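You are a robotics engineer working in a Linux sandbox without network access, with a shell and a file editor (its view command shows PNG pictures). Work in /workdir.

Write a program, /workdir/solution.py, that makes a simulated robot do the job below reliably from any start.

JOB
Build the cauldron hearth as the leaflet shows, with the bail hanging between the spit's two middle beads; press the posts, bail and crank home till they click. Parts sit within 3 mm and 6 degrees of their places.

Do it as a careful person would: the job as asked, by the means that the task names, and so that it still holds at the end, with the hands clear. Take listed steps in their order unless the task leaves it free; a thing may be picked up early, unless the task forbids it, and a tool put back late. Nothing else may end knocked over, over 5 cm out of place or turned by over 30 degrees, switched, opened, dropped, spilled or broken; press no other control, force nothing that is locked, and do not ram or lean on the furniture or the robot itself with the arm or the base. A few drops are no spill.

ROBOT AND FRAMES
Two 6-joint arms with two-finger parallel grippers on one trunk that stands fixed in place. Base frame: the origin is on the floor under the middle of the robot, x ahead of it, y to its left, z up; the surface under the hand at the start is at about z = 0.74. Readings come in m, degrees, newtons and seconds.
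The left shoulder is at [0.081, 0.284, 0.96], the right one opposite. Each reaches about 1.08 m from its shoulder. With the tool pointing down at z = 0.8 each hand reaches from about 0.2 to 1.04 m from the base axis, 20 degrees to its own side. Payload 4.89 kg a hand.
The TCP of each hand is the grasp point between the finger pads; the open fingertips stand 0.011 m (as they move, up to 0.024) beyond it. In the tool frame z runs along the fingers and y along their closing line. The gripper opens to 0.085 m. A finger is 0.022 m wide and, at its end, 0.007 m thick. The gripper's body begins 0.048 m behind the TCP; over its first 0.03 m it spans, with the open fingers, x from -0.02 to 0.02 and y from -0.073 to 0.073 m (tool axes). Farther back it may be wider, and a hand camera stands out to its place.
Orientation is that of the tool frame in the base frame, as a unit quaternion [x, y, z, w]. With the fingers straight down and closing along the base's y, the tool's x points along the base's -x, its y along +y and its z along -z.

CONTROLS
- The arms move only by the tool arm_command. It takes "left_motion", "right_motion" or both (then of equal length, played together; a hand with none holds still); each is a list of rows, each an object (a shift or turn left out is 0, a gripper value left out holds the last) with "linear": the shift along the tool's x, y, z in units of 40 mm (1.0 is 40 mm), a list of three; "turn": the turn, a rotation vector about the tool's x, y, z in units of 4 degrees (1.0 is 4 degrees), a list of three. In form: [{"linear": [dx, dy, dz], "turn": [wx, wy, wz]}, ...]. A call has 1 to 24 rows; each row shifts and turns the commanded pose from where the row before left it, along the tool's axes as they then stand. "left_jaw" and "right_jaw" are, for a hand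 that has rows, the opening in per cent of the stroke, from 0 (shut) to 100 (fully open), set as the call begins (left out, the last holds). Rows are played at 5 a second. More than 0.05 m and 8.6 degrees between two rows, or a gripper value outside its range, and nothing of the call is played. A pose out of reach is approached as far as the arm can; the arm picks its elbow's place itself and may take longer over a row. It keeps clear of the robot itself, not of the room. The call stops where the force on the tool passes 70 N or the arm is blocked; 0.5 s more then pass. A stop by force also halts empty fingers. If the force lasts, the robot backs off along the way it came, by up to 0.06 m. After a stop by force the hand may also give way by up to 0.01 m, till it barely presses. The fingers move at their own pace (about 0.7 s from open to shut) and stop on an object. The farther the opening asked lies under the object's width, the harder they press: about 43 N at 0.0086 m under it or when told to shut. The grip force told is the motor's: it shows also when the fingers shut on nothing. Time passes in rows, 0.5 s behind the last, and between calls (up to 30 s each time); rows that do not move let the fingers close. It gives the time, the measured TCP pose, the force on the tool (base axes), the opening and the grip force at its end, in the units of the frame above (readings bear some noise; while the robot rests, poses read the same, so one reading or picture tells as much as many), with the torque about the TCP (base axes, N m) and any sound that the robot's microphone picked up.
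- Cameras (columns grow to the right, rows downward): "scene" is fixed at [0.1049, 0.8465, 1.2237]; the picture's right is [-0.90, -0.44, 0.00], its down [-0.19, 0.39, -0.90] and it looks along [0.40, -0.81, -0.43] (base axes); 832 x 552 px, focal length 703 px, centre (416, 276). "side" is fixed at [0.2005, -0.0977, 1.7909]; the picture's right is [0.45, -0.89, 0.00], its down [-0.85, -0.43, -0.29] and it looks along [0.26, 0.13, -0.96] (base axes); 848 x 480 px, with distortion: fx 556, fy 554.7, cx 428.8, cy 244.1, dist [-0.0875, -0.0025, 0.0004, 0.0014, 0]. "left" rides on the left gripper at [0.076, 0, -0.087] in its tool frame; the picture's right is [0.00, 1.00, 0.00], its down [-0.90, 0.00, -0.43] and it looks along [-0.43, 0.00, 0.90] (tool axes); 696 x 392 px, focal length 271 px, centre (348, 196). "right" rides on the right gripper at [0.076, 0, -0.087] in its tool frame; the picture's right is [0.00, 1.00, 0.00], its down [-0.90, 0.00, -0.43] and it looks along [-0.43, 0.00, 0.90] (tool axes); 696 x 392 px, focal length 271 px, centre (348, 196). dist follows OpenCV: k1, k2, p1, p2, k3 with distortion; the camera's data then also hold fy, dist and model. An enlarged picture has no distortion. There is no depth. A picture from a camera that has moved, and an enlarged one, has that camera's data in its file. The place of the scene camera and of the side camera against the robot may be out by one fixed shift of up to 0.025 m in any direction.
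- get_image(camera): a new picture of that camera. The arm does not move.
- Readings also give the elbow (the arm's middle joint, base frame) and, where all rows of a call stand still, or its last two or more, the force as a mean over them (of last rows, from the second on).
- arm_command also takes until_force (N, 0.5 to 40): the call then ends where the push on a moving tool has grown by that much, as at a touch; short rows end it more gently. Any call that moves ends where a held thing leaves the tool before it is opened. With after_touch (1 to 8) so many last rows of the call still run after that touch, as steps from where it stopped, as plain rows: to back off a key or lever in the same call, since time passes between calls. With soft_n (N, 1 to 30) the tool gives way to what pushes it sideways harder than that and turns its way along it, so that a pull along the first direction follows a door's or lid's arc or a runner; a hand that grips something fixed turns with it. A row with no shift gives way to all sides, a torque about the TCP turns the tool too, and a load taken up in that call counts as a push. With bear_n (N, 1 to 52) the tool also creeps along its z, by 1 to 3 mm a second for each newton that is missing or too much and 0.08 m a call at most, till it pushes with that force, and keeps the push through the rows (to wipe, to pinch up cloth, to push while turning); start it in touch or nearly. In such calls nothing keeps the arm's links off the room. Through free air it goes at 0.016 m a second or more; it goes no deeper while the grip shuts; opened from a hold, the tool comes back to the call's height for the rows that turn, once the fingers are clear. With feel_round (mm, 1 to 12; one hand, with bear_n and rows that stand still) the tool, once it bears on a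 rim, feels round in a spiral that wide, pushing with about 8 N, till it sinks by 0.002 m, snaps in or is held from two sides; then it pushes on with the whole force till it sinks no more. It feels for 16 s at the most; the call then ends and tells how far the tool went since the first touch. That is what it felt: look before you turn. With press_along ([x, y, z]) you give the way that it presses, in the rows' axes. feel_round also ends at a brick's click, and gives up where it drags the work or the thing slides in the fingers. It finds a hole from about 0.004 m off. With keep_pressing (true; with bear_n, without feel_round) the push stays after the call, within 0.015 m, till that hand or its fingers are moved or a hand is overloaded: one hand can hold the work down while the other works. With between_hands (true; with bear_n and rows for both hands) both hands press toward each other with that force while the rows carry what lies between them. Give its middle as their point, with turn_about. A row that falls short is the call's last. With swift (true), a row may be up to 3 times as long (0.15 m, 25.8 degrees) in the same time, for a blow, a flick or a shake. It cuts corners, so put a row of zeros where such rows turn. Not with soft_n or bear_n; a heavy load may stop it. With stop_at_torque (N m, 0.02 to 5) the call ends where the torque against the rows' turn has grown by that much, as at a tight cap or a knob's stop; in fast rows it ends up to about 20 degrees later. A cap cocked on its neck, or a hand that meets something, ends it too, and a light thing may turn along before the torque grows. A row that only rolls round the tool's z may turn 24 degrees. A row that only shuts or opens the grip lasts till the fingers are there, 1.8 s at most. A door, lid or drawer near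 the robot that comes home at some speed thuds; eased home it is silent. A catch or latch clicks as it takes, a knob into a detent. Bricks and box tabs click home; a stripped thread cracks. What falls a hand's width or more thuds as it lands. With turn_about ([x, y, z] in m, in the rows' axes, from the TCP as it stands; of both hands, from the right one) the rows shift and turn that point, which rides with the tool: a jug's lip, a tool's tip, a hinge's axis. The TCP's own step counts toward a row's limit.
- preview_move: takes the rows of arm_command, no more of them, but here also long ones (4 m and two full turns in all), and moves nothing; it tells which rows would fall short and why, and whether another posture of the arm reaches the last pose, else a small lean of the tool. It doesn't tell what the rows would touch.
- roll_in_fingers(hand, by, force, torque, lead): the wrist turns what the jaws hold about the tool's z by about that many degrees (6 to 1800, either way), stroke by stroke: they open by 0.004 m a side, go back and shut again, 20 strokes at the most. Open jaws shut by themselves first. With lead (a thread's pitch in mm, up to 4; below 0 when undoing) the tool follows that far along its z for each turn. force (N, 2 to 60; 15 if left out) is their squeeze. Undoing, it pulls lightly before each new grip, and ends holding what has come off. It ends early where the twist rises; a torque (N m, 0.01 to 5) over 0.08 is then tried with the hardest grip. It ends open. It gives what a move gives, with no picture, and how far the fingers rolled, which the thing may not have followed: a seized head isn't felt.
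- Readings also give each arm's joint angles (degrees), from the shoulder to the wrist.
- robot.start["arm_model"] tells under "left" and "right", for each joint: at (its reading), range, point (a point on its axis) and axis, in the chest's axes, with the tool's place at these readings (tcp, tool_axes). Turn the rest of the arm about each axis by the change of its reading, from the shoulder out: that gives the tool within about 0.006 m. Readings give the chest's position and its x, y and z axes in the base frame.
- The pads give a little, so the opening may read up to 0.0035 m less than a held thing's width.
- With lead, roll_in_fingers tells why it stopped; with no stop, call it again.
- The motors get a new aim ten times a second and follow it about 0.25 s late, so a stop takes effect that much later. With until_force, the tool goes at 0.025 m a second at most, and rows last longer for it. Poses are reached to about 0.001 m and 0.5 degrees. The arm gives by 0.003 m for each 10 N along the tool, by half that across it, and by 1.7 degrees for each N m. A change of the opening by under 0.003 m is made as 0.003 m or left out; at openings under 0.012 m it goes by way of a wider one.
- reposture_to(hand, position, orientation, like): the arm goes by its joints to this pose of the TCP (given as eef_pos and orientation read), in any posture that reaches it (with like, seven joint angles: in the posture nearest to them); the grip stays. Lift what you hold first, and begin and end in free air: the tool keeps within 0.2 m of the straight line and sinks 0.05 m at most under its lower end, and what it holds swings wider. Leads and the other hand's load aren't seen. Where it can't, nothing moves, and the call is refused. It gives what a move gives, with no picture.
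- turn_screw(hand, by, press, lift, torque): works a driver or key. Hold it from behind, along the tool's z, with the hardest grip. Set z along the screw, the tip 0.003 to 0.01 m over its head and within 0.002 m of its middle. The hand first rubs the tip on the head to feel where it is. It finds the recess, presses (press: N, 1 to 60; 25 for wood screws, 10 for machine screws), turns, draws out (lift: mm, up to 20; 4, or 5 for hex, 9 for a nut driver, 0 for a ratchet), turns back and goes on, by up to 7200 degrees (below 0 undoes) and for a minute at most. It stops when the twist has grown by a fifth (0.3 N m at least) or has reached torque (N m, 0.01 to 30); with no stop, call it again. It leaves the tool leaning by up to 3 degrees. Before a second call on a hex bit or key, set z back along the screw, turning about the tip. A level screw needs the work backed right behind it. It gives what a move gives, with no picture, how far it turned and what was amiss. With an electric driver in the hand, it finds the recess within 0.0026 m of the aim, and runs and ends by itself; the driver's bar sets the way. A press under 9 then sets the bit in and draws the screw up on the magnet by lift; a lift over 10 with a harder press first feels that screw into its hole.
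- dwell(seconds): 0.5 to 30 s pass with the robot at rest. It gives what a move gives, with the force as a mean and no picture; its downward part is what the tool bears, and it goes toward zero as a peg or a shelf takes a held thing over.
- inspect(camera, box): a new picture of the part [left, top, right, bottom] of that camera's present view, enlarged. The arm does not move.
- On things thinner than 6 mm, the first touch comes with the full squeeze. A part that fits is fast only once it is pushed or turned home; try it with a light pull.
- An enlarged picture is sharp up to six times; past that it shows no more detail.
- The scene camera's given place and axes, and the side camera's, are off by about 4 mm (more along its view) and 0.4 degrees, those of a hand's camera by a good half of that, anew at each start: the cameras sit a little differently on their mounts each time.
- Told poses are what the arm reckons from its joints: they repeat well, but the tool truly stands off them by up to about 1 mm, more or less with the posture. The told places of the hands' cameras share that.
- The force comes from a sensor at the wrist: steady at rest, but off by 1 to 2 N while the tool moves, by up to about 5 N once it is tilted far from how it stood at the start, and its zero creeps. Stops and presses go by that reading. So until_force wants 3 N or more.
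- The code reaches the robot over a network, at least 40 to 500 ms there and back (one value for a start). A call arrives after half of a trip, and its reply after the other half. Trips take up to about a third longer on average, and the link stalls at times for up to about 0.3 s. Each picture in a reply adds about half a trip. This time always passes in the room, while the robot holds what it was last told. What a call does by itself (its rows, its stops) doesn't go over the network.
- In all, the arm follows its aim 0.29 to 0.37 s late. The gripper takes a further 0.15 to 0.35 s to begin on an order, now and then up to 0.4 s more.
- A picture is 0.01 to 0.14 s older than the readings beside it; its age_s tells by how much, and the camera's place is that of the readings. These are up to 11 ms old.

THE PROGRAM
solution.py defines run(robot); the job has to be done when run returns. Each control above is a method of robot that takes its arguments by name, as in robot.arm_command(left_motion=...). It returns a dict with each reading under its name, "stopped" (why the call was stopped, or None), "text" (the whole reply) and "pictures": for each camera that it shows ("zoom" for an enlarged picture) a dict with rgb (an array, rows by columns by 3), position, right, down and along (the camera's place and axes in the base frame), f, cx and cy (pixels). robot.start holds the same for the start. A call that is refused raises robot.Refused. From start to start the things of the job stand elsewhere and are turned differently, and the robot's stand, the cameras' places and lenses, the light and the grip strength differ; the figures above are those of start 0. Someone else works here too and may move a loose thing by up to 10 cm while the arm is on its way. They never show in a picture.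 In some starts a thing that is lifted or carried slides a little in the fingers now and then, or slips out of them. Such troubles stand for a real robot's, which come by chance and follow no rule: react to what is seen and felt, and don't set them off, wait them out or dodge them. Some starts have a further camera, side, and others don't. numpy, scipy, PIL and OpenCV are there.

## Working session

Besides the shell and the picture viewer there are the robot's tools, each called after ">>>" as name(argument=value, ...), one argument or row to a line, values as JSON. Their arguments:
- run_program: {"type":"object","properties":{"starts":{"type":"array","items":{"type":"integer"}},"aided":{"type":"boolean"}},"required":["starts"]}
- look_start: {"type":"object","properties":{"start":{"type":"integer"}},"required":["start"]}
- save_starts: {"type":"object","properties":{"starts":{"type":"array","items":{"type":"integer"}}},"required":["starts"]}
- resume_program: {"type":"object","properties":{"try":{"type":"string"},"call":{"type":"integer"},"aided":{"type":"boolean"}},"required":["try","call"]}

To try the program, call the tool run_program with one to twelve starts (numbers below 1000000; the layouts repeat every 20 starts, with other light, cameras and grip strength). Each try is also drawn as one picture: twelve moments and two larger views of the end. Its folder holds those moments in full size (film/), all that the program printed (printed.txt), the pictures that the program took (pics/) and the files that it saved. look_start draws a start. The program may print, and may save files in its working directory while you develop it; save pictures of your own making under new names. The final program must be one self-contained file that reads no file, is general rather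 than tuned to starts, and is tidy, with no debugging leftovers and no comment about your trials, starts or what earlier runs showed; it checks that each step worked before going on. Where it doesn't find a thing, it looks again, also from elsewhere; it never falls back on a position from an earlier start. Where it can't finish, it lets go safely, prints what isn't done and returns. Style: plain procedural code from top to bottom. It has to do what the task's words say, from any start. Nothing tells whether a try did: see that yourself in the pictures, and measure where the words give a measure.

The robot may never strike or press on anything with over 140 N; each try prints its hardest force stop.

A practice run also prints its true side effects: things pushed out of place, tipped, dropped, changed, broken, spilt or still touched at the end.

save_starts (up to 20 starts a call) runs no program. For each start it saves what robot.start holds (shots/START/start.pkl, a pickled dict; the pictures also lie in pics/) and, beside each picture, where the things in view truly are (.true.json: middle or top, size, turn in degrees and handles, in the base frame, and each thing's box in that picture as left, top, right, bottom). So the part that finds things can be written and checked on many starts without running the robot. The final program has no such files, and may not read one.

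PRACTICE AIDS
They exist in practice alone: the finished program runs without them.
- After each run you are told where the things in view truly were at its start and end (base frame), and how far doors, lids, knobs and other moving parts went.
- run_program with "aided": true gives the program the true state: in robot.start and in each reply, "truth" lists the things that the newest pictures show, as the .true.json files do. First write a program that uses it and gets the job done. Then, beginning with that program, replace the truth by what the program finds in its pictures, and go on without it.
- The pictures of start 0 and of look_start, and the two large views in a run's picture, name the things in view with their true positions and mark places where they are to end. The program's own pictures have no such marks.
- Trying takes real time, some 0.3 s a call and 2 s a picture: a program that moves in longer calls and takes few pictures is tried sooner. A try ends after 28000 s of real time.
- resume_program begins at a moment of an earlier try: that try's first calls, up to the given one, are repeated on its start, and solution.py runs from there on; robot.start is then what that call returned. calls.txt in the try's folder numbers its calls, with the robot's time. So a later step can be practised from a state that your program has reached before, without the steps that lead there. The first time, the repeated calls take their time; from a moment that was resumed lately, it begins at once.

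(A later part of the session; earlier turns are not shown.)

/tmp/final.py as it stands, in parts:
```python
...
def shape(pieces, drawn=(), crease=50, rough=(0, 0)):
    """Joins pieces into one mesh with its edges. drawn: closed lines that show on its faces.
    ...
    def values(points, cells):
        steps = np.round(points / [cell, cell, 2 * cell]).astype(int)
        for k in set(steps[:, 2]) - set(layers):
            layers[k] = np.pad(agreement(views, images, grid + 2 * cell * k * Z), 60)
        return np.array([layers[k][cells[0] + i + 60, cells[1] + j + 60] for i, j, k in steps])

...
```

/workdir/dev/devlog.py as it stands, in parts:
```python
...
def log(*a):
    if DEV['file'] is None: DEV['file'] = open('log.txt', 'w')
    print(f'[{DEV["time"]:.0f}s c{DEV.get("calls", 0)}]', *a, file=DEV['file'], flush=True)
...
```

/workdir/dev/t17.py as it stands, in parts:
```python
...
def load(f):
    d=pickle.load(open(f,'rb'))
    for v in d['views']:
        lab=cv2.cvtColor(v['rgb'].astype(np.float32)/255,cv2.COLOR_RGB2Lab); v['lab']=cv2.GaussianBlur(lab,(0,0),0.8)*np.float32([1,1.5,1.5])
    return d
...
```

```bash
cd /workdir/runs; sed -n '/CHECKPOINT s4/,/FAILED stone/p' 033_start54/log.txt | grep -v "still\|refit [a-rt-z]\|refit sp" | cut -c1-150 | awk 'NR<=64'
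```

```text
[828s c418] CHECKPOINT s4
[828s c418] STEP stone
[838s c425] refit stone 0.71 0.56 moved [ 1.371 -0.326  0.022] tilt 0.0 2 
[845s c429] grip stone left cost 0.55 tilt 0 [0.393 0.351 0.773] in part [ 0.  0. -1.] 0.0216
[851s c433] closed 0.0216 35.5 [0.66 0.33 1.82] [-0.43  -0.164 -0.106]
[858s c437] measure_ stone [0.96 0.79] [0.92 0.97] part [-0.   0.  -0.2 -0.  -0.   0. ] host [-0.2 -0.2 -0.6  0.1 -0.1 -0. ] 0 3
[861s c440] measure_ stone [0.92 0.73] [0.95 0.88] part [ 0. -0.  0. -0.  0.  0.] host [ 0.1 -0.1 -0.5  0.1 -0.2  0. ] 0 3
[869s c444] in [-0.7 -0.3  0.3 -0.3 -0.2 -0.2] [0.4 0.5 2.2]
[872s c448] sits_ stone [0.92 0.71] [0.91 0.97] part [ 0.3  0.9 -1.1  6.2 -2.6 -0.9] host [ 0.   0.2 -0.5  0.1 -0.1 -0. ] 0 1
[872s c448] SITS stone [ 0.3  0.7 -0.4  6.1 -2.5 -0.9]
[872s c448] CHECKPOINT s5
[872s c448] STEP stone
[885s c455] refit stone 0.78 0.42 moved [ 0.476 -0.029  0.002] tilt 0.0 1 
[888s c456] grip stone left cost 2.67 tilt 24 [0.265 0.415 0.768] in part [ 0.407  0.    -0.914] 0.0216
[894s c460] floor [ 0.  -0.5 -2.3 -0.  -0.1  0.3] [ 0.  -0.5  1.2]
[897s c462] closed 0.0216 35.3 [ 0.15 -0.69  1.6 ] [ 0.139 -0.538 -1.187]
[901s c464]    STOP stopped in row 4 (left hand): the held thing left the tool; the commanded pose is now the measured one
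[901s c464] TROUBLE the left hand was stopped: stopped in row 4 (left hand): the held thing left the tool; the commanded pose is now the measured one 
[948s c497] refit stone 0.16 0.0 moved [ 1.83  -6.96  -0.008] tilt 0.0 2 
[948s c497] found stone [0.287 0.412 0.74 ] 0
[972s c503] refit stone 0.78 0.71 moved [ 1.18  -2.056  0.011] tilt 0.0 1 
[975s c504] grip stone left cost 1.27 tilt 12 [0.293 0.41  0.769] in part [-0.208  0.    -0.978] 0.0216
[981s c508] closed 0.0216 35.7 [ 0.07 -0.47  1.9 ] [ 0.124 -0.071 -0.248]
[991s c513] measure_ stone [0.61 0.8 ] [0.94 0.96] part [ 0.   0.1  2.2 -0.   0.  -0. ] host [ 1.  -0.5 -0.7  0.1 -0.1  0.1] 0 3
[994s c516] measure_ stone [0.74 0.76] [0.92 0.86] part [ 0.1  0.1  1.7 -0.   0.  -0. ] host [-0.1 -0.2 -0.9  0.1 -0.1 -0. ] 0 3
[1001s c520] in [-0.8 -0.4  7.6  0.3 -0.5  0.2] [-0.1 -1.   1.6]
[1004s c522]   leaned [ 0.1 -0.2  7.7  3.8  1.2  0.2]
[1008s c523] worked [-0.2 -1.4  7.7  0.5 -0.3 -0.4] [-0.2 -1.7  6. ] 
[1013s c528] measure_ stone [0.79 0.88] [0.94 0.96] part [ 0.   0.1  2.2 -0.   0.  -0. ] host [-0.1  0.2 -0.6  0.1 -0.1  0. ] 0 3
[1016s c531] measure_ stone [0.85 0.73] [0.94 0.86] part [ 0.   0.1  1.9 -0.   0.   0. ] host [-0.1 -0.1 -0.9  0.1 -0.1 -0. ] 0 3
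[1020s c533] in [-0.   0.   7.5 -0.  -0.3  0.1] [ 0.1 -0.2  1.4]
[1023s c535]   leaned [-0.   0.3  7.8 -3.7 -0.9  0. ]
[1028s c536] worked [-0.2  0.4  7.4 -0.5  0.1  0.1] [0.8 0.5 4. ] 
[1031s c540] measure_ stone [0.81 0.83] [0.95 0.96] part [-0.   0.1  1.9 -0.  -0.   0. ] host [ 0.1  0.3 -0.8  0.1 -0.1  0. ] 0 1
[1034s c543] measure_ stone [0.73 0.76] [0.93 0.86] part [ 0.1  0.   2.3 -0.   0.  -0. ] host [ 0.1 -0.3 -0.8  0.1 -0.1  0. ] 0 3
[1040s c547] in [ 0.8 -0.3  7.5 -0.  -0.1  0. ] [ 0.  -0.9  1.2]
[1043s c549]   leaned [ 0.5 -0.4  7.5  2.2  3.6 -0. ]
[1048s c550] worked [ 0.5 -0.7  7.6 -0.  -0.3  0. ] [ 1.6 -0.6  6.8] 
[1052s c554] measure_ stone [0.78 0.81] [0.95 0.97] part [ 0.   0.1  2.1 -0.   0.   0. ] host [-0.1  0.1 -0.5  0.1 -0.1  0. ] 0 3
[1054s c557] measure_ stone [0.84 0.73] [0.91 0.85] part [ 0.   0.1  1.9 -0.   0.  -0. ] host [ 0.1 -0.2 -0.8  0.1 -0.1 -0. ] 0 3
[1061s c561] in [ 0.3 -0.4  7.6 -0.2 -0.3 -0. ] [-0.2 -1.   1.8]
[1064s c563]   leaned [-0.5  0.1  7.8 -2.1 -3.   0. ]
[1068s c564] worked [-0.7  0.6  7.5  0.  -0.4  0. ] [-1.6  0.6  7.1] 
[1070s c565] TROUBLE the stone does not go in ['attempt', 'fit_in']
[1073s c567] put down stone [0.304 0.189 0.751] tilt 0 tool 12
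[1084s c572]   let go at [ 0.8  0.1 -4.3  0.1  0.1  0.3] 6.2
[1133s c607] refit stone 0.76 0.84 moved [0.873 0.323 0.002] tilt 0.0 1 
[1152s c612] refit stone 0.72 0.75 moved [ 0.142 -0.422  0.016] tilt 0.0 2 
[1154s c613] grip stone left cost 0.7 tilt 0 [0.305 0.189 0.773] in part [ 0.  0. -1.] 0.0216
[1161s c617] closed 0.0211 35.6 [ 0.66 -0.08  1.62] [ 0.173 -0.617 -0.019]
[1167s c621] measure_ stone [0.75 0.85] [0.96 0.97] part [-0.   0.1  1.7 -0.  -0.   0. ] host [ 0.8 -1.  -0.8  0.1 -0.1  0. ] 0 3
[1170s c624] measure_ stone [0.89 0.83] [0.98 0.85] part [ 0.   0.1  1.5 -0.  -0.   0. ] host [ 0.3 -0.1 -1.   0.1 -0.2 -0. ] 0 1
[1176s c628] in [ 0.3 -0.8  7.6  0.2 -0.2 -0.1] [ 1.  -0.1  1.9]
[1179s c630]   leaned [ 0.2  0.   7.8  3.6  1.4 -0.1]
[1184s c631] worked [ 0.1 -0.8  7.8  0.3 -0.4  0.3] [-0.3 -1.   4.8] 
[1187s c635] measure_ stone [0.75 0.89] [0.97 0.97] part [ 0.   0.1  1.8 -0.   0.   0. ] host [-0.3  0.1 -0.8  0.1 -0.1  0. ] 0 3
[1190s c638] measure_ stone [0.88 0.84] [0.95 0.85] part [ 0.   0.1  1.4 -0.   0.   0. ] host [ 0.4 -0.2 -1.3  0.1 -0.2 -0.1] 0 1
[1195s c641] in [ 0.1  0.2  8.2 -0.3 -0.2 -0.1] [1.  0.1 2.2]
[1198s c643]   leaned [-0.   0.7  8.3 -3.7 -0.9  0.4]
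[1202s c644] worked [-0.4 -0.   8.   0.  -0.  -0.3] [0.6 0.  4.7] 
[1207s c649] measure_ stone [0.59 0.85] [0.97 0.97] part [ 0.   0.1  2.4 -0.   0.   0. ] host [-0.1  0.3 -0.5  0.1 -0.1  0.1] 0 3
[1210s c652] measure_ stone [0.89 0.81] [0.95 0.85] part [ 0.   0.1  1.6 -0.  -0.  -0. ] host [-0.  -0.4 -1.   0.1 -0.1 -0. ] 0 1
[1215s c655] in [ 0.3 -0.2  7.7  0.  -0.1  0.3] [0.3 0.4 2.5]
[1218s c657]   leaned [ 0.7 -0.7  7.7  1.9  3.7 -0.3]
```

```bash
cd /workdir/runs; ls 033_start54/*stone*.jpg | sed 's/.*\///; s/_stone.jpg//' | tr '\n' ' ' | cut -c1-900; grep "refit stone" 033_start54/log.txt | tail -12 | cut -c1-100
```

```text
007_refit 008_measure 009_measure 010_sits 011_refit 012_measure 013_measure 014_sits 015_refit 016_refit 017_measure 018_refit 019_refit 020_refit 021_refit 022_refit 023_refit 024_measure 025_measure 026_sits 027_refit 028_measure 029_measure 030_sits 031_refit 032_refit 033_measure 034_measure 035_measure 036_measure 037_measure 038_measure 039_measure 040_measure 041_refit 042_measure 043_measure 044_measure 045_measure 046_measure 047_measure 048_measure 049_measure 050_refit 051_measure 052_measure 053_measure 054_measure 055_measure 056_measure 057_measure 058_measure 059_refit 060_measure 061_measure 062_measure 063_measure 064_measure 065_measure 066_measure 067_measure 068_refit_headstone.jpg 069_dropped_headstone.jpg 
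[766s c392] refit stone -0.0 0.06 moved [ 2.267 -1.039  0.074] tilt 90.0 2 
[789s c396] refit stone 0.67 0.72 moved [0.946 0.064 0.036] tilt 0.0 16 
[838s c425] refit stone 0.71 0.56 moved [ 1.371 -0.326  0.022] tilt 0.0 2 
[885s c455] refit stone 0.78 0.42 moved [ 0.476 -0.029  0.002] tilt 0.0 1 
[948s c497] refit stone 0.16 0.0 moved [ 1.83  -6.96  -0.008] tilt 0.0 2 
[972s c503] refit stone 0.78 0.71 moved [ 1.18  -2.056  0.011] tilt 0.0 1 
[1133s c607] refit stone 0.76 0.84 moved [0.873 0.323 0.002] tilt 0.0 1 
[1152s c612] refit stone 0.72 0.75 moved [ 0.142 -0.422  0.016] tilt 0.0 2 
[1297s c707] refit stone 0.75 0.82 moved [-1.325  0.525  0.002] tilt 0.0 1 
[1320s c715] refit stone 0.69 0.74 moved [ 1.676 -0.458  0.015] tilt 0.0 2 
[1473s c817] refit stone 0.76 0.83 moved [ 0.59   2.072 -0.002] tilt 0.0 1 
[1494s c825] refit stone 0.73 0.78 moved [ 0.726 -0.629  0.012] tilt 0.0 1 
```

```bash
cd /workdir/dev; python3 - <<'EOF'
import pickle,glob,cv2,numpy as np
ims=[]
for n in (41,43,27,29):
    d=pickle.load(open(glob.glob(f'/workdir/runs/033_start54/{n:03d}_*.pkl')[0],'rb'))
    ims.append(np.hstack([cv2.resize(v['rgb'][...,::-1],(520,300),interpolation=cv2.INTER_AREA) for v in d['views'][:2]]))
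cv2.imwrite('/tmp/a.png',(255*(np.vstack(ims)/255.)**0.7).astype(np.uint8))
EOF
```

```text
(no output)
```

View /tmp/a.png

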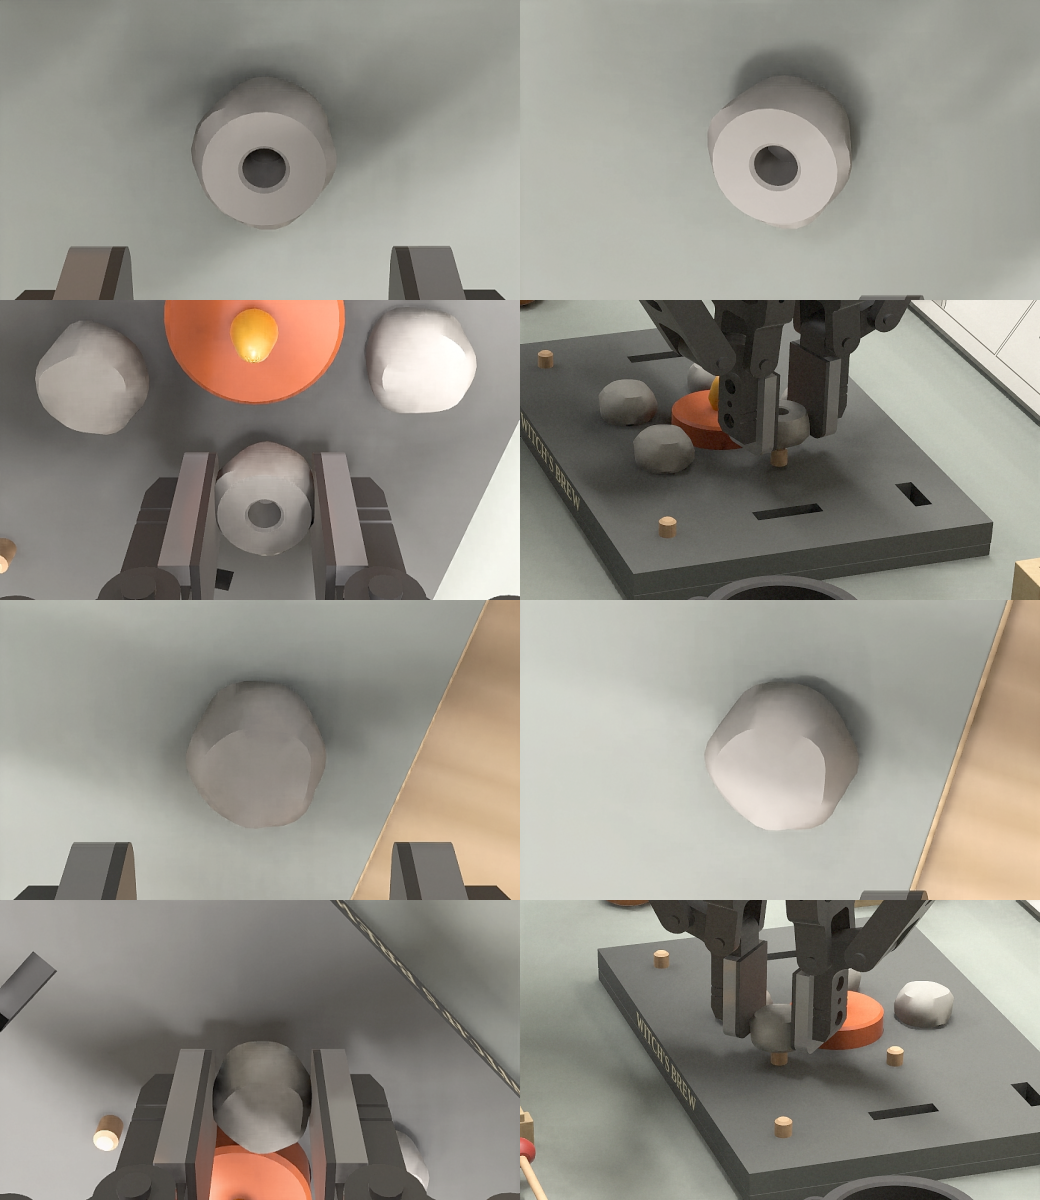

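```bash
cd /workdir/dev; cat > dr.py <<'EOF'
import sys,glob,cv2,numpy as np
ims=[]
for a in sys.argv[1:]:
    r,n=a.split(':'); k=0
    if '#' in n: n,k=n.split('#')
    f=sorted(glob.glob(f'/workdir/runs/{r}/*_dropped_{n}.jpg'))[int(k)]
    im=cv2.imread(f); cv2.putText(im,a,(5,20),0,0.6,(0,0,255),2); ims.append(im)
while len(ims)%3: ims.append(np.zeros_like(ims[0]))
W=max(i.shape[1] for i in ims); ims=[np.pad(i,((0,0),(0,W-i.shape[1]),(0,0))) for i in ims]
cv2.imwrite('/tmp/a.png',np.vstack([np.hstack(ims[i:i+3]) for i in range(0,len(ims),3)]))
EOF
python3 dr.py 033_start40:headstone 033_start45:headstone 033_start54:headstone 033_start41:post#-1 033_start59:post 033_start52:broom 033_start42:bail 033_start44:bail 033_start46:bail 033_start52:bail 033_start54:bail 033_start44:plug; grep -h "DROP\|found" ../runs/033_start*/log.txt | grep -v "stone\b.*found\|found stone" | cut -c1-100 | awk '{$1="";$2=""; print}' | uniq | head -90 | tr '\n' ';' | cut -c1-5000
```

```text
  DROP headstone 0 29 at [0.076 0.291 0.074] tilt 0;  found headstone [0.283 0.332 0.749] 0;  found headstone [0.286 0.267 0.749] 1;  found headstone [0.283 0.331 0.749] 0;  found headstone [0.286 0.267 0.749] 0;  found headstone [0.283 0.33 0.749] 1;  DROP plug 19 20 at [-0.031 -0.175 0.064] tilt 0;  found headstone [0.285 0.247 0.75 ] 1;  found headstone [0.285 0.244 0.749] 1;  found headstone [0.284 0.232 0.749] 3;  found headstone [0.286 0.241 0.749] 1;  DROP headstone 1 29 at [0.075 0.29 0.096] tilt 0;  DROP post 1 9 at [0.065 0.133 0.061] tilt 0;  DROP headstone 20 26 at [ 0.022 -0.045 0.078] tilt 0;  found headstone [ 0.598 -0.001 0.765] 91;  DROP bail 9 21 at [ 0.02 -0.205 0.069] tilt 0;  found bail [0.539 0.112 0.789] 129;  DROP light 15 19 at [-0. -0. 0.063] tilt 0;  found light [ 0.522 -0.064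 0.762] 0;  DROP headstone 12 29 at [-0.02 0.136 0.118] tilt 0;  found headstone [0.513 0.051 0.755] 0;  DROP broom 12 16 at [0.046 0.076 0.089] tilt 0;  found broom [ 0.564 -0.016 0.763] 0;  DROP plug 10 11 at [-0.031 -0.173 0.064] tilt 0;  found plug [ 0.499 -0.285 0.814] 168;  DROP bail 15 21 at [-0.017 -0.182 0.082] tilt 0;  found bail [ 0.577 -0.34 0.747] 90;  DROP light 12 16 at [0. 0. 0.063] tilt 0;  found light [ 0.532 -0.077 0.762] 0;  DROP headstone 5 29 at [0.033 0.262 0.118] tilt 0;  found headstone [ 0.336 -0.182 0.759] 87;  found headstone [ 0.337 -0.174 0.766] 80;  found headstone [ 0.336 -0.166 0.775] 106;  DROP broom 16 17 at [0.046 0.076 0.04 ] tilt 0;  found broom [ 0.58 -0.018 0.762] 0;  DROP bail 31 32 at [-0.03 -0.174 0.056] tilt 0;  found bail [ 0.498 -0.266 0.779] 0;  DROP headstone 10 26 at [-0.028 0.135 0.078] tilt 0;  found headstone [0.553 0.243 0.756] 0;  DROP broom 4 16 at [0.024 0.203 0.089] tilt 0;  found broom [0.631 0.311 0.747] 0;  DROP post 7 9 at [-0. -0.072 0.042] tilt 0;  found post [0.58 0.01 0.768] 97;  DROP bail 1 11 at [ 0.057 -0.232 0.055] tilt 1;  found bail [ 0.641 -0.151 0.748] 90;  DROP light 0 14 at [-0.131 0.187 0.049] tilt 0;  DROP headstone 3 26 at [0.029 0.261 0.078] tilt 0;  found headstone [0.675 0.244 0.756] 0;  DROP broom 11 16 at [0.031 0.09 0.089] tilt 0;  found broom [0.65 0.066 0.773] 106;  DROP bail 2 14 at [ 0.086 -0.189 0.057] tilt 0;  found bail [ 0.623 -0.346 0.758] 92;  DROP light 2 19 at [-0.16 0.277 0.06 ] tilt 1;  found light [0.283 0.307 0.746] 0;  DROP headstone 21 30 at [ 0.013 -0.03 0.138] tilt 0;  found headstone [0.425 0.038 0.784] 98;  DROP broom 1 16 at [0.074 0.226 0.089] tilt 1;  DROP post 7 9 at [-0. -0.072 0.042] tilt 0;  found post [ 0.442 -0.054 0.764] 3;  DROP plug 7 9 at [-0.046 -0.182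 0.064] tilt 0;  found plug [ 0.384 -0.172 0.812] 121;  found plug [ 0.407 -0.158 0.795] 61;  DROP bail 3 10 at [ 0.017 -0.209 0.07 ] tilt 1;  found bail [0.374 0.038 0.77 ] 38;  found bail [0.371 0.004 0.782] 67;  found bail [0.373 0.024 0.776] 39;  DROP headstone 26 29 at [ 0.048 -0.072 0.068] tilt 0;  found headstone [0.477 0.07 0.768] 15;  DROP broom 13 16 at [0.046 0.076 0.064] tilt 0;  found broom [0.48 0.33 0.757] 95;  DROP post 8 9 at [-0. 0.072 0.042] tilt 0;  found post [0.43 0.215 0.763] 3;  DROP bail 7 12 at [-0.057 -0.168 0.081] tilt 0;  found bail [ 0.324 -0.072 0.747] 90;  DROP post 7 11 at [-0. -0.072 0.072] tilt 0;  found post [ 0.644 -0.039 0.777] 88;
```

View /tmp/a.png

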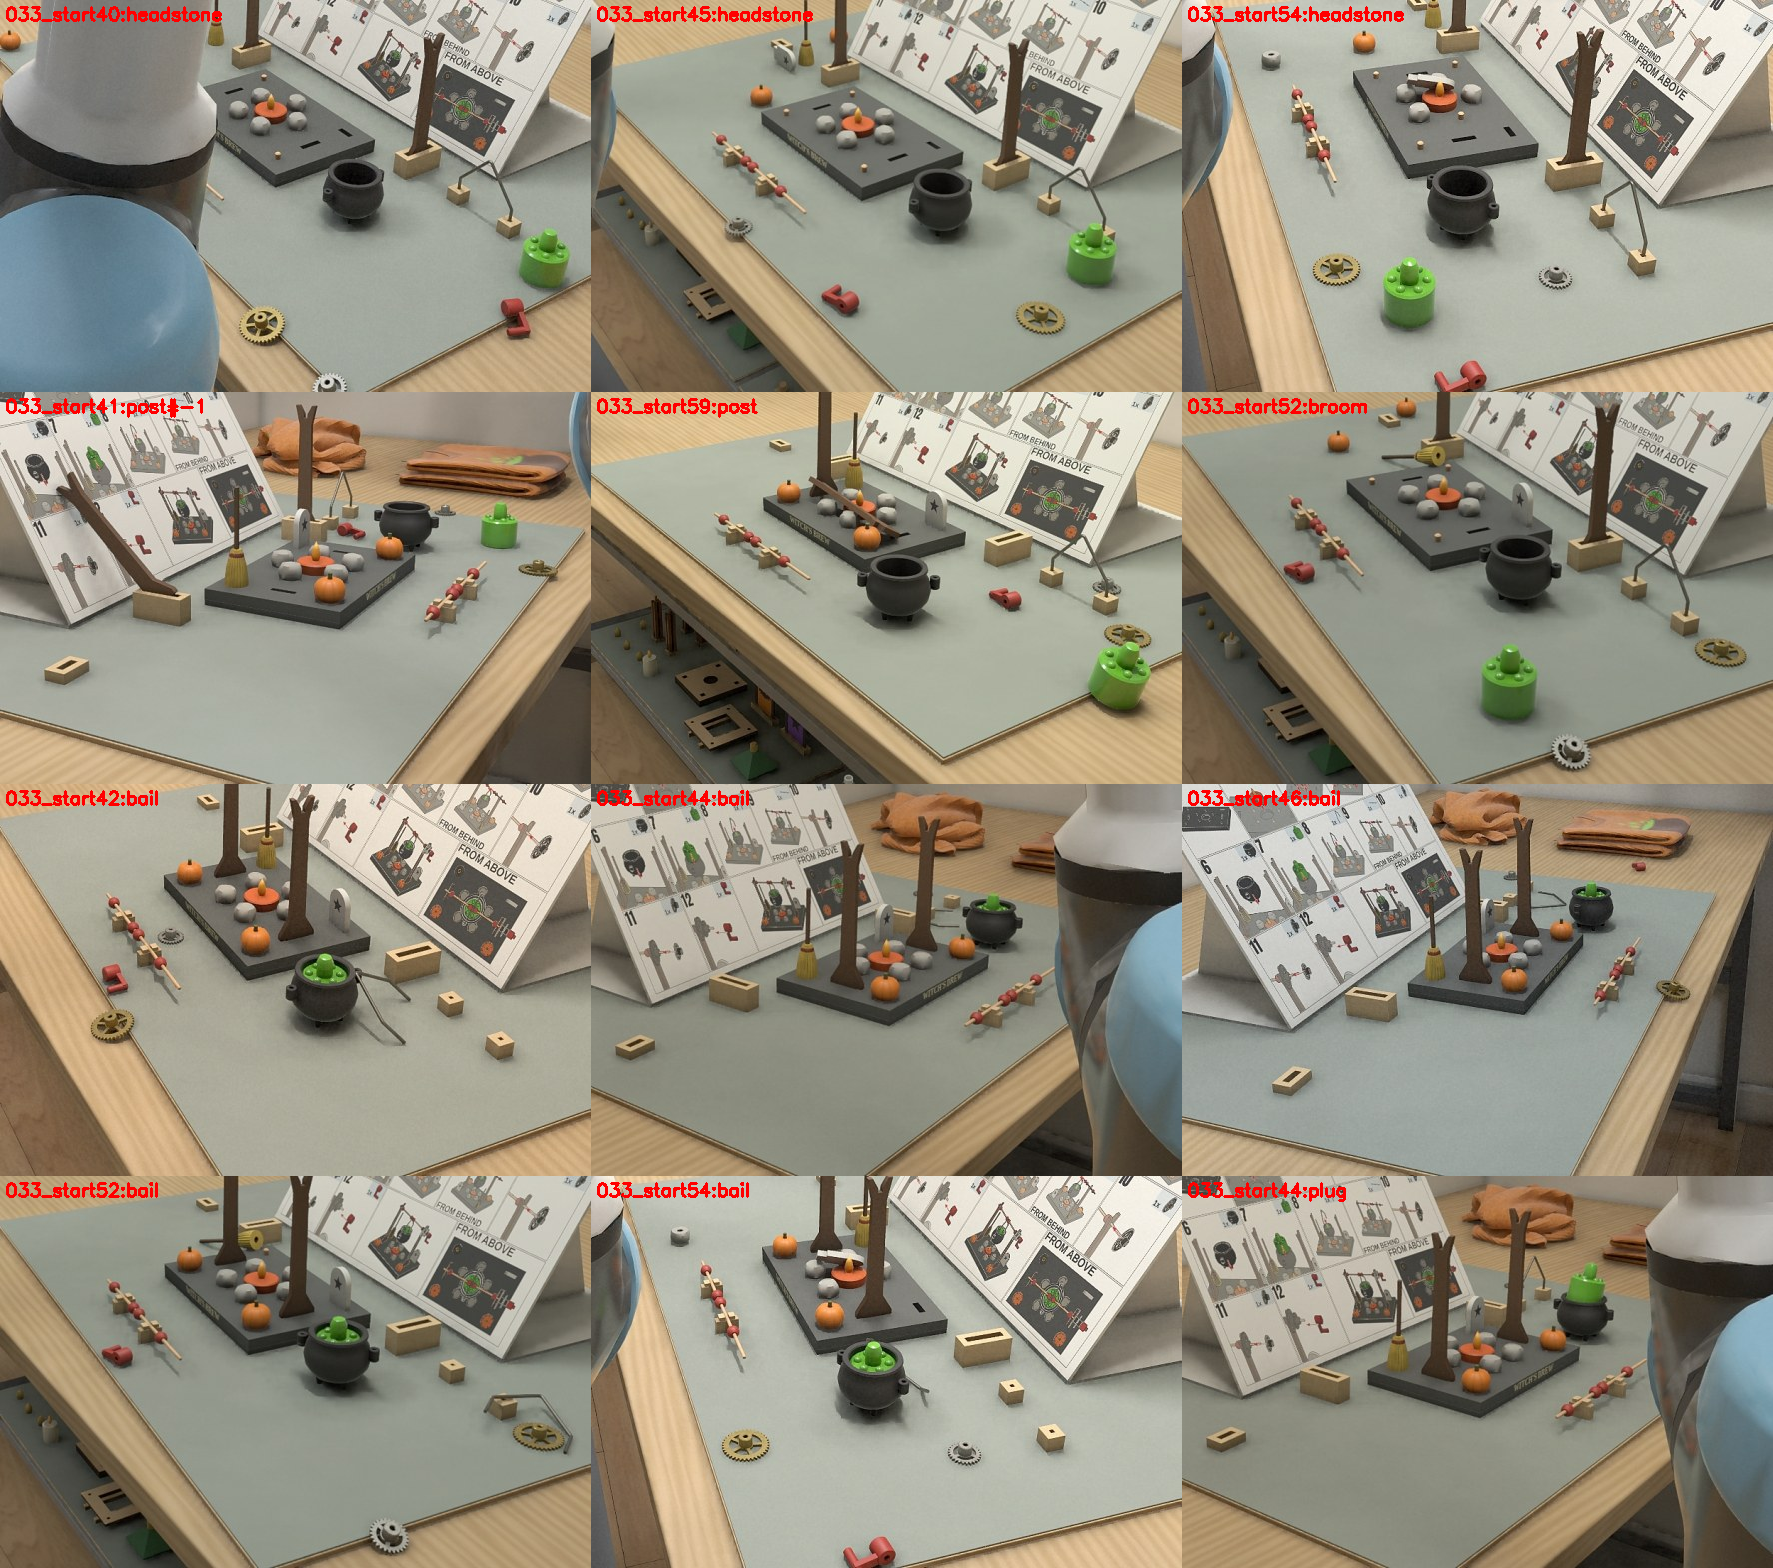

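```bash
cd /workdir/runs; python3 - <<'EOF'
import glob,re,collections
lifts=collections.Counter(); rows=[]
for f in sorted(glob.glob('0*_start*/log.txt')):
    last=None; L=open(f).read().split('\n')
    for i,l in enumerate(L):
        m=re.match(r'\[(\d+)s c\d+\] grip ([a-z ]+?) (left|right) cost',l)
        if m: name=m.group(2)
        m=re.match(r'\[(\d+)s c\d+\] closed',l)
        if m: last=(name,int(m.group(1))); lifts[name]+=1
        m=re.match(r'\[(\d+)s c\d+\] TROUBLE .*(left the tool|slipped out)',l)
        if m and last:
            fnd=next((x.split('] ',1)[1][:60] for x in L[i:i+30] if 'found '+last[0] in x),None) or next((x.split('] ',1)[1][:70] for x in L[i:i+30] if 'refit '+last[0] in x and 'tilt' in x),'')
            rows.append((last[0],int(m.group(1))-last[1],f[:-8],fnd)); last=None
print(dict(lifts), sum(lifts.values()))
for r in sorted(rows): print(r)
EOF
```

```text
{'light': 72, 'stone': 377, 'headstone': 79, 'broom': 73, 'pumpkin': 150, 'post': 162, 'plug': 74, 'bail': 67, 'spit': 108, 'big gear': 48, 'little gear': 37, 'crank': 39, 'cauldron': 5, 'full cauldron': 7} 1298
('big gear', 2, '032_start109', 'refit big gear 0.72 0.4 moved [ 0.683  1.115 -0.084] tilt 0.0 1 ')
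('big gear', 8, '025_start10', 'found big gear [ 0.531 -0.177  0.746] 0')
('broom', 4, '032_start114', 'found broom [0.532 0.245 0.757] 95')
('crank', 4, '030_start18', 'refit crank 0.85 0.75 moved [ 9.39   5.629 -0.027] tilt 89.9 50 ')
('crank', 7, '032_start111', 'found crank [ 0.584 -0.161  0.753] 93')
('headstone', 4, '033_start44', 'refit headstone 0.66 0.29 moved [0.448 1.005 0.091] tilt 0.3 20 ')
('headstone', 6, '025_start0', 'refit headstone 0.48 0.09 moved [0.089 0.11  0.078] tilt 0.3 1')
('little gear', 9, '022_start13', 'found little gear [ 0.325 -0.139  0.746] 0')
('post', 5, '031_start38', 'found post [0.578 0.146 0.751] 79')
('pumpkin', 4, '022_start0', 'found pumpkin [0.398 0.321 0.766] 137')
('pumpkin', 4, '032_start110', 'found pumpkin [0.66  0.179 0.765] 137')
('spit', 1, '022_start14', 'refit spit 0.82 0.79 moved [-0.039 -0.079  0.025] tilt 90.2 1')
('spit', 1, '030_start17', '')
('spit', 2, '025_start10', 'refit spit 0.76 0.72 moved [ 0.026 -1.004 -0.043] tilt 90.0 1')
('spit', 2, '025_start14', 'refit spit 0.79 0.8 moved [-0.347 -0.436  0.072] tilt 90.2 1')
('spit', 3, '031_start37', 'found spit [0.44  0.03  0.759] 96')
('spit', 13, '030_start25', 'found spit [0.721 0.546 0.746] 90')
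('spit', 34, '030_start25', 'found spit [0.479 0.293 0.749] 92')
('spit', 99, '022_start14', '')
('stone', 2, '031_start32', 'found stone [0.525 0.267 0.746] 0')
('stone', 4, '033_start54', 'found stone [0.287 0.412 0.74 ] 0')
('stone', 5, '032_start111', 'found stone [0.551 0.244 0.745] 0')
('stone', 6, '033_start40', 'found stone [0.42  0.247 0.745] 0')
('stone', 13, '033_start54', 'found stone [0.436 0.282 0.746] 0')
```

```bash
cd /workdir/runs; grep -B3 "was refused" 033_start40/log.txt | cut -c1-220; for r in 40 45; do sed -n '/DROP headstone/,/FAILED headstone/p' 033_start$r/log.txt | grep "headstone" | cut -c1-130; done; sed -n '/DROP broom/,/FAILED broom/p' 033_start52/log.txt | grep "broom" | cut -c1-130;  sed -n '/DROP bail/,/FAILED bail/p' 033_start54/log.txt | grep "bail" | cut -c1-130; sed -n '/DROP bail/,$p' 033_start56/log.txt | grep "bail\|closed\|floor" | cut -c1-130
```

```text
[968s c465] grip broom left cost 0.07 tilt 0 [0.553 0.266 0.82 ] in part [ 0.  0. -1.] 0.0048
[975s c469] closed 0.0047 30.4 [-0.55  0.1   0.46] [-0.452 -0.034 -0.094]
[980s c471]    STOP heard: thud / stopped in row 6 (left hand): the held thing left the tool; the commanded pose is now the measured one
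[980s c471] TROUBLE a move was refused: row 1 steps farther than a row can; nothing moved ['play', 'call', 'call', '_answer', 'attempt', 'fit_in', 'insert', 'line_up', 'travel', 'play']
[557s c279] DROP headstone 0 29 at [0.076 0.291 0.074] tilt 0
[612s c317] refit headstone 0.44 0.08 moved [ 0.22  -0.591  0.076] tilt 0.1 1 
[612s c317] found headstone [0.283 0.332 0.749] 0
[655s c325] refit headstone 0.35 0.0 moved [-1.193  3.132 -0.121] tilt 0.2 2 
[655s c325] TROUBLE the headstone is not where it was ['attempt', 'fit_in', 'take']
[706s c358] refit headstone 0.24 0.0 moved [-0.193  3.525  0.342] tilt 1.0 2 
[706s c358] found headstone [0.286 0.267 0.749] 1
[749s c366] refit headstone 0.29 0.01 moved [-1.859 -3.436  0.345] tilt 0.0 2 
[749s c366] TROUBLE the headstone is not where it was ['attempt', 'fit_in', 'take']
[805s c402] refit headstone 0.19 0.01 moved [-0.163 -2.748 -0.335] tilt 0.5 2 
[805s c402] found headstone [0.283 0.331 0.749] 0
[846s c409] refit headstone 0.25 0.01 moved [0.35  5.822 5.248] tilt 3.2 2 
[846s c409] TROUBLE the headstone is not where it was ['attempt', 'fit_in', 'take']
[902s c445] refit headstone 0.22 0.01 moved [0.11  3.814 1.386] tilt 1.0 2 
[902s c445] found headstone [0.286 0.267 0.749] 0
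[940s c450] refit headstone 0.28 0.01 moved [-1.984 -3.8    0.246] tilt 0.1 2 
[940s c450] TROUBLE the headstone is not where it was ['attempt', 'fit_in', 'take']
[940s c450] FAILED headstone the headstone is not where it was
[557s c293] DROP headstone 5 29 at [0.033 0.262 0.118] tilt 0
[610s c332] refit headstone 0.54 0.08 moved [-0.046  0.243  0.038] tilt 0.3 1 
[610s c332] found headstone [ 0.336 -0.182  0.759] 87
[610s c332] TROUBLE there is no grip for the headstone ['attempt', 'fit_in', 'take', 'plan_for']
[680s c362] refit headstone 0.27 0.03 moved [ 1.073 -0.965 -6.504] tilt 86.6 2 LEANS
[680s c362] found headstone [ 0.337 -0.174  0.766] 80
[723s c369] refit headstone 0.16 0.0 moved [-2.701  4.078 -4.022] tilt 0.0 2 
[723s c369] TROUBLE the headstone is not where it was ['attempt', 'fit_in', 'take']
[776s c404] refit headstone 0.14 0.09 moved [-0.105  0.341 -3.478] tilt 87.8 2 LEANS
[903s c456] TROUBLE not to be seen: headstone ['attempt', 'look_round', 'look_round']
[972s c486] found headstone [ 0.336 -0.166  0.775] 106
[1015s c493] refit headstone 0.12 0.03 moved [ -8.692  -4.405 -27.73 ] tilt 90.0 2 
[1015s c493] TROUBLE the headstone is not where it was ['attempt', 'fit_in', 'take']
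[1015s c493] FAILED headstone the headstone is not where it was
[754s c347] DROP broom 11 16 at [0.031 0.09  0.089] tilt 0
[816s c384] refit broom 0.03 0.0 moved [-2.05  -6.438 -0.001] tilt 0.1 2 
[816s c384] found broom [0.65  0.066 0.773] 106
[855s c389] refit broom 0.59 0.13 moved [ 0.427 -0.06   2.006] tilt 107.4 15 
[855s c389] TROUBLE the broom is not where it was ['attempt', 'fit_in', 'take']
[919s c425] refit broom 0.56 0.19 moved [ 0.27  -0.225  1.427] tilt 106.1 15 
[961s c432] refit broom 0.69 0.14 moved [-0.533  0.45  -0.616] tilt 106.6 2 
[961s c432] TROUBLE the broom is not where it was ['attempt', 'fit_in', 'take']
[1022s c467] refit broom 0.68 0.2 moved [-0.454  0.192 -0.805] tilt 106.6 2 
[1064s c474] refit broom 0.6 0.12 moved [1.06  0.049 1.163] tilt 107.4 15 
[1064s c474] TROUBLE the broom is not where it was ['attempt', 'fit_in', 'take']
[1129s c510] refit broom 0.55 0.18 moved [ 0.685 -0.042  0.275] tilt 105.7 15 LEANS
[1173s c518] refit broom 0.57 0.12 moved [-0.144 -0.16   0.732] tilt 107.2 15 
[1173s c518] TROUBLE the broom is not where it was ['attempt', 'fit_in', 'take']
[1173s c518] FAILED broom the broom is not where it was
[2716s c1458] DROP bail 3 10 at [ 0.017 -0.209  0.07 ] tilt 1
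[2769s c1497] refit bail 0.47 0.08 moved [-1.539  1.212  0.03 ] tilt 0.2 1 
[2769s c1497] found bail [0.374 0.038 0.77 ] 38
[2811s c1505] refit bail 0.23 0.21 moved [ 2.374 -7.751 -8.72 ] tilt 36.1 20 LEANS
[2811s c1505] TROUBLE the bail is not where it was ['attempt', 'fit_in', 'take']
[2872s c1541] refit bail 0.09 0.07 moved [ 12.659 -10.809 -33.102] tilt 88.8 20 
[2872s c1541] found bail [0.371 0.004 0.782] 67
[2914s c1548] refit bail 0.3 0.52 moved [  3.034  -0.791 -15.186] tilt 54.5 20 LEANS
[2914s c1548] TROUBLE the bail is not where it was ['attempt', 'fit_in', 'take']
[2971s c1584] refit bail 0.33 0.69 moved [  2.594  -1.934 -13.131] tilt 58.2 20 LEANS
[3011s c1592] refit bail 0.29 0.52 moved [  8.299   1.632 -38.464] tilt 51.2 20 LEANS
[3011s c1592] TROUBLE the bail is not where it was ['attempt', 'fit_in', 'take']
[3069s c1628] refit bail 0.29 0.31 moved [  7.986   1.752 -38.588] tilt 50.7 20 LEANS
[3069s c1628] found bail [0.373 0.024 0.776] 39
[3108s c1633] refit bail 0.21 0.1 moved [  2.093 -12.953 -11.371] tilt 48.4 2 LEANS
[3108s c1633] TROUBLE the bail is not where it was ['attempt', 'fit_in', 'take']
[3108s c1633] FAILED bail the bail is not where it was
[1373s c673] DROP bail 7 12 at [-0.057 -0.168  0.081] tilt 0
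[1431s c713] refit bail 0.48 0.07 moved [-1.175  0.837 -0.02 ] tilt 0.1 1 
[1431s c713] found bail [ 0.324 -0.072  0.747] 90
[1460s c721] refit bail 0.81 0.1 moved [-0.033  0.479  0.067] tilt 89.9 1 
[1460s c721] TROUBLE the bail is not where it was ['attempt', 'fit_in', 'take']
[1510s c754] refit bail 0.78 0.39 moved [-0.033  0.477  0.069] tilt 89.9 1 
[1533s c762] refit bail 0.72 0.07 moved [-0.141  0.345  1.823] tilt 88.2 2 LEANS
[1533s c762] TROUBLE the bail is not where it was ['attempt', 'fit_in', 'take']
[1588s c798] refit bail 0.69 0.43 moved [-0.164 -0.084 -0.016] tilt 89.8 2 
[1610s c805] refit bail 0.69 0.33 moved [0.511 0.629 1.913] tilt 88.6 2 LEANS
[1614s c807] grip bail right cost 10.26 tilt 43 [ 0.33  -0.094  0.769] in part [-0.    -0.719 -0.695] 0.0668
[1620s c811] closed 0.06 1.1 [-1.36 -0.41  4.52] [-0.449 -0.246  1.742]
[1622s c812] MISSED bail
[1628s c817] refit bail 0.67 0.39 moved [ 1.842  0.773 -0.373] tilt 88.9 20 LEANS
[1636s c818] grip bail right cost 10.28 tilt 43 [ 0.331 -0.093  0.768] in part [-0.    -0.719 -0.695] 0.0668
[1644s c822] floor [-0.2 -0.2 -2.  -0.2  0.1 -0.1] [0.  0.6 2.2]
[1645s c823] closed 0.0669 18.0 [-0.04  0.19  3.97] [ 0.49   0.36  -1.434]
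[1663s c831] measure_ bail [0.88 0.83] [0.9  0.69] part [-0.1 -0.  -0.4  0.3 -0.3  0.4] host [-0.2 -0.  -0.2  0.1 -0.  -0.2] 0 6
[1668s c834] measure_ bail [0.86 0.81] [0.9  0.62] part [ 0.3 -0.  -0.2 -0.   0.  -0. ] host [ 0.3  0.1 -0.3  0.1 -0.1  0. ] 0 6
[1678s c840] sits_ bail [0.88 0.87] [0.89 0.66] part [-0.2 -0.5 -0.1  0.1  0.   0. ] host [-0.2 -0.4 -0.2  0.1 -0.1  0.1] 0 6
[1678s c840] SITS bail [ 0.  -0.   0.1 -0.   0.1 -0.1]
```

```bash
cd /workdir/dev; ls; wc -l src/*; cat mk; ls ../runs | tail -15
```

```text
ck.py
devlog.py
dr.py
e1.py
e10.py
e11.py
e12.py
e2.py
e3.py
e4.py
e5.py
e6.py
e7.py
e8.py
e9.py
eD.py
eR.py
ed.py
final.py
kin.py
lib0.py
mk
mkr
mks
mont.py
old
src
st.py
t.py
t0.py
t1.py
t10.py
t11.py
t12.py
t13.py
t14.py
t15.py
t16.py
t17.py
t18.py
t19.py
t2.py
t3.py
t4.py
t5.py
t6.py
t7.py
t8.py
t9.py
util.py
    71 src/10_geom.py
   109 src/20_shapes.py
   106 src/30_parts.py
   180 src/40_fit.py
   327 src/45_find.py
   222 src/50_arm.py
   248 src/60_plan.py
   180 src/70_survey.py
   383 src/80_steps.py
   270 src/85_spit.py
   101 src/90_main.py
  2197 total
#!/bin/bash
cd /workdir/dev; cat src/*.py devlog.py "$@" > ../solution.py; python3 -c "import ast;ast.parse(open('/workdir/solution.py').read())" && python3 -m pyflakes ../solution.py 2>/dev/null; wc -l ../solution.py
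032_start115
032_start116
032_start117
032_start118
032_start119
033_start40
033_start41
033_start42
033_start44
033_start45
033_start46
033_start52
033_start54
033_start56
033_start59
```

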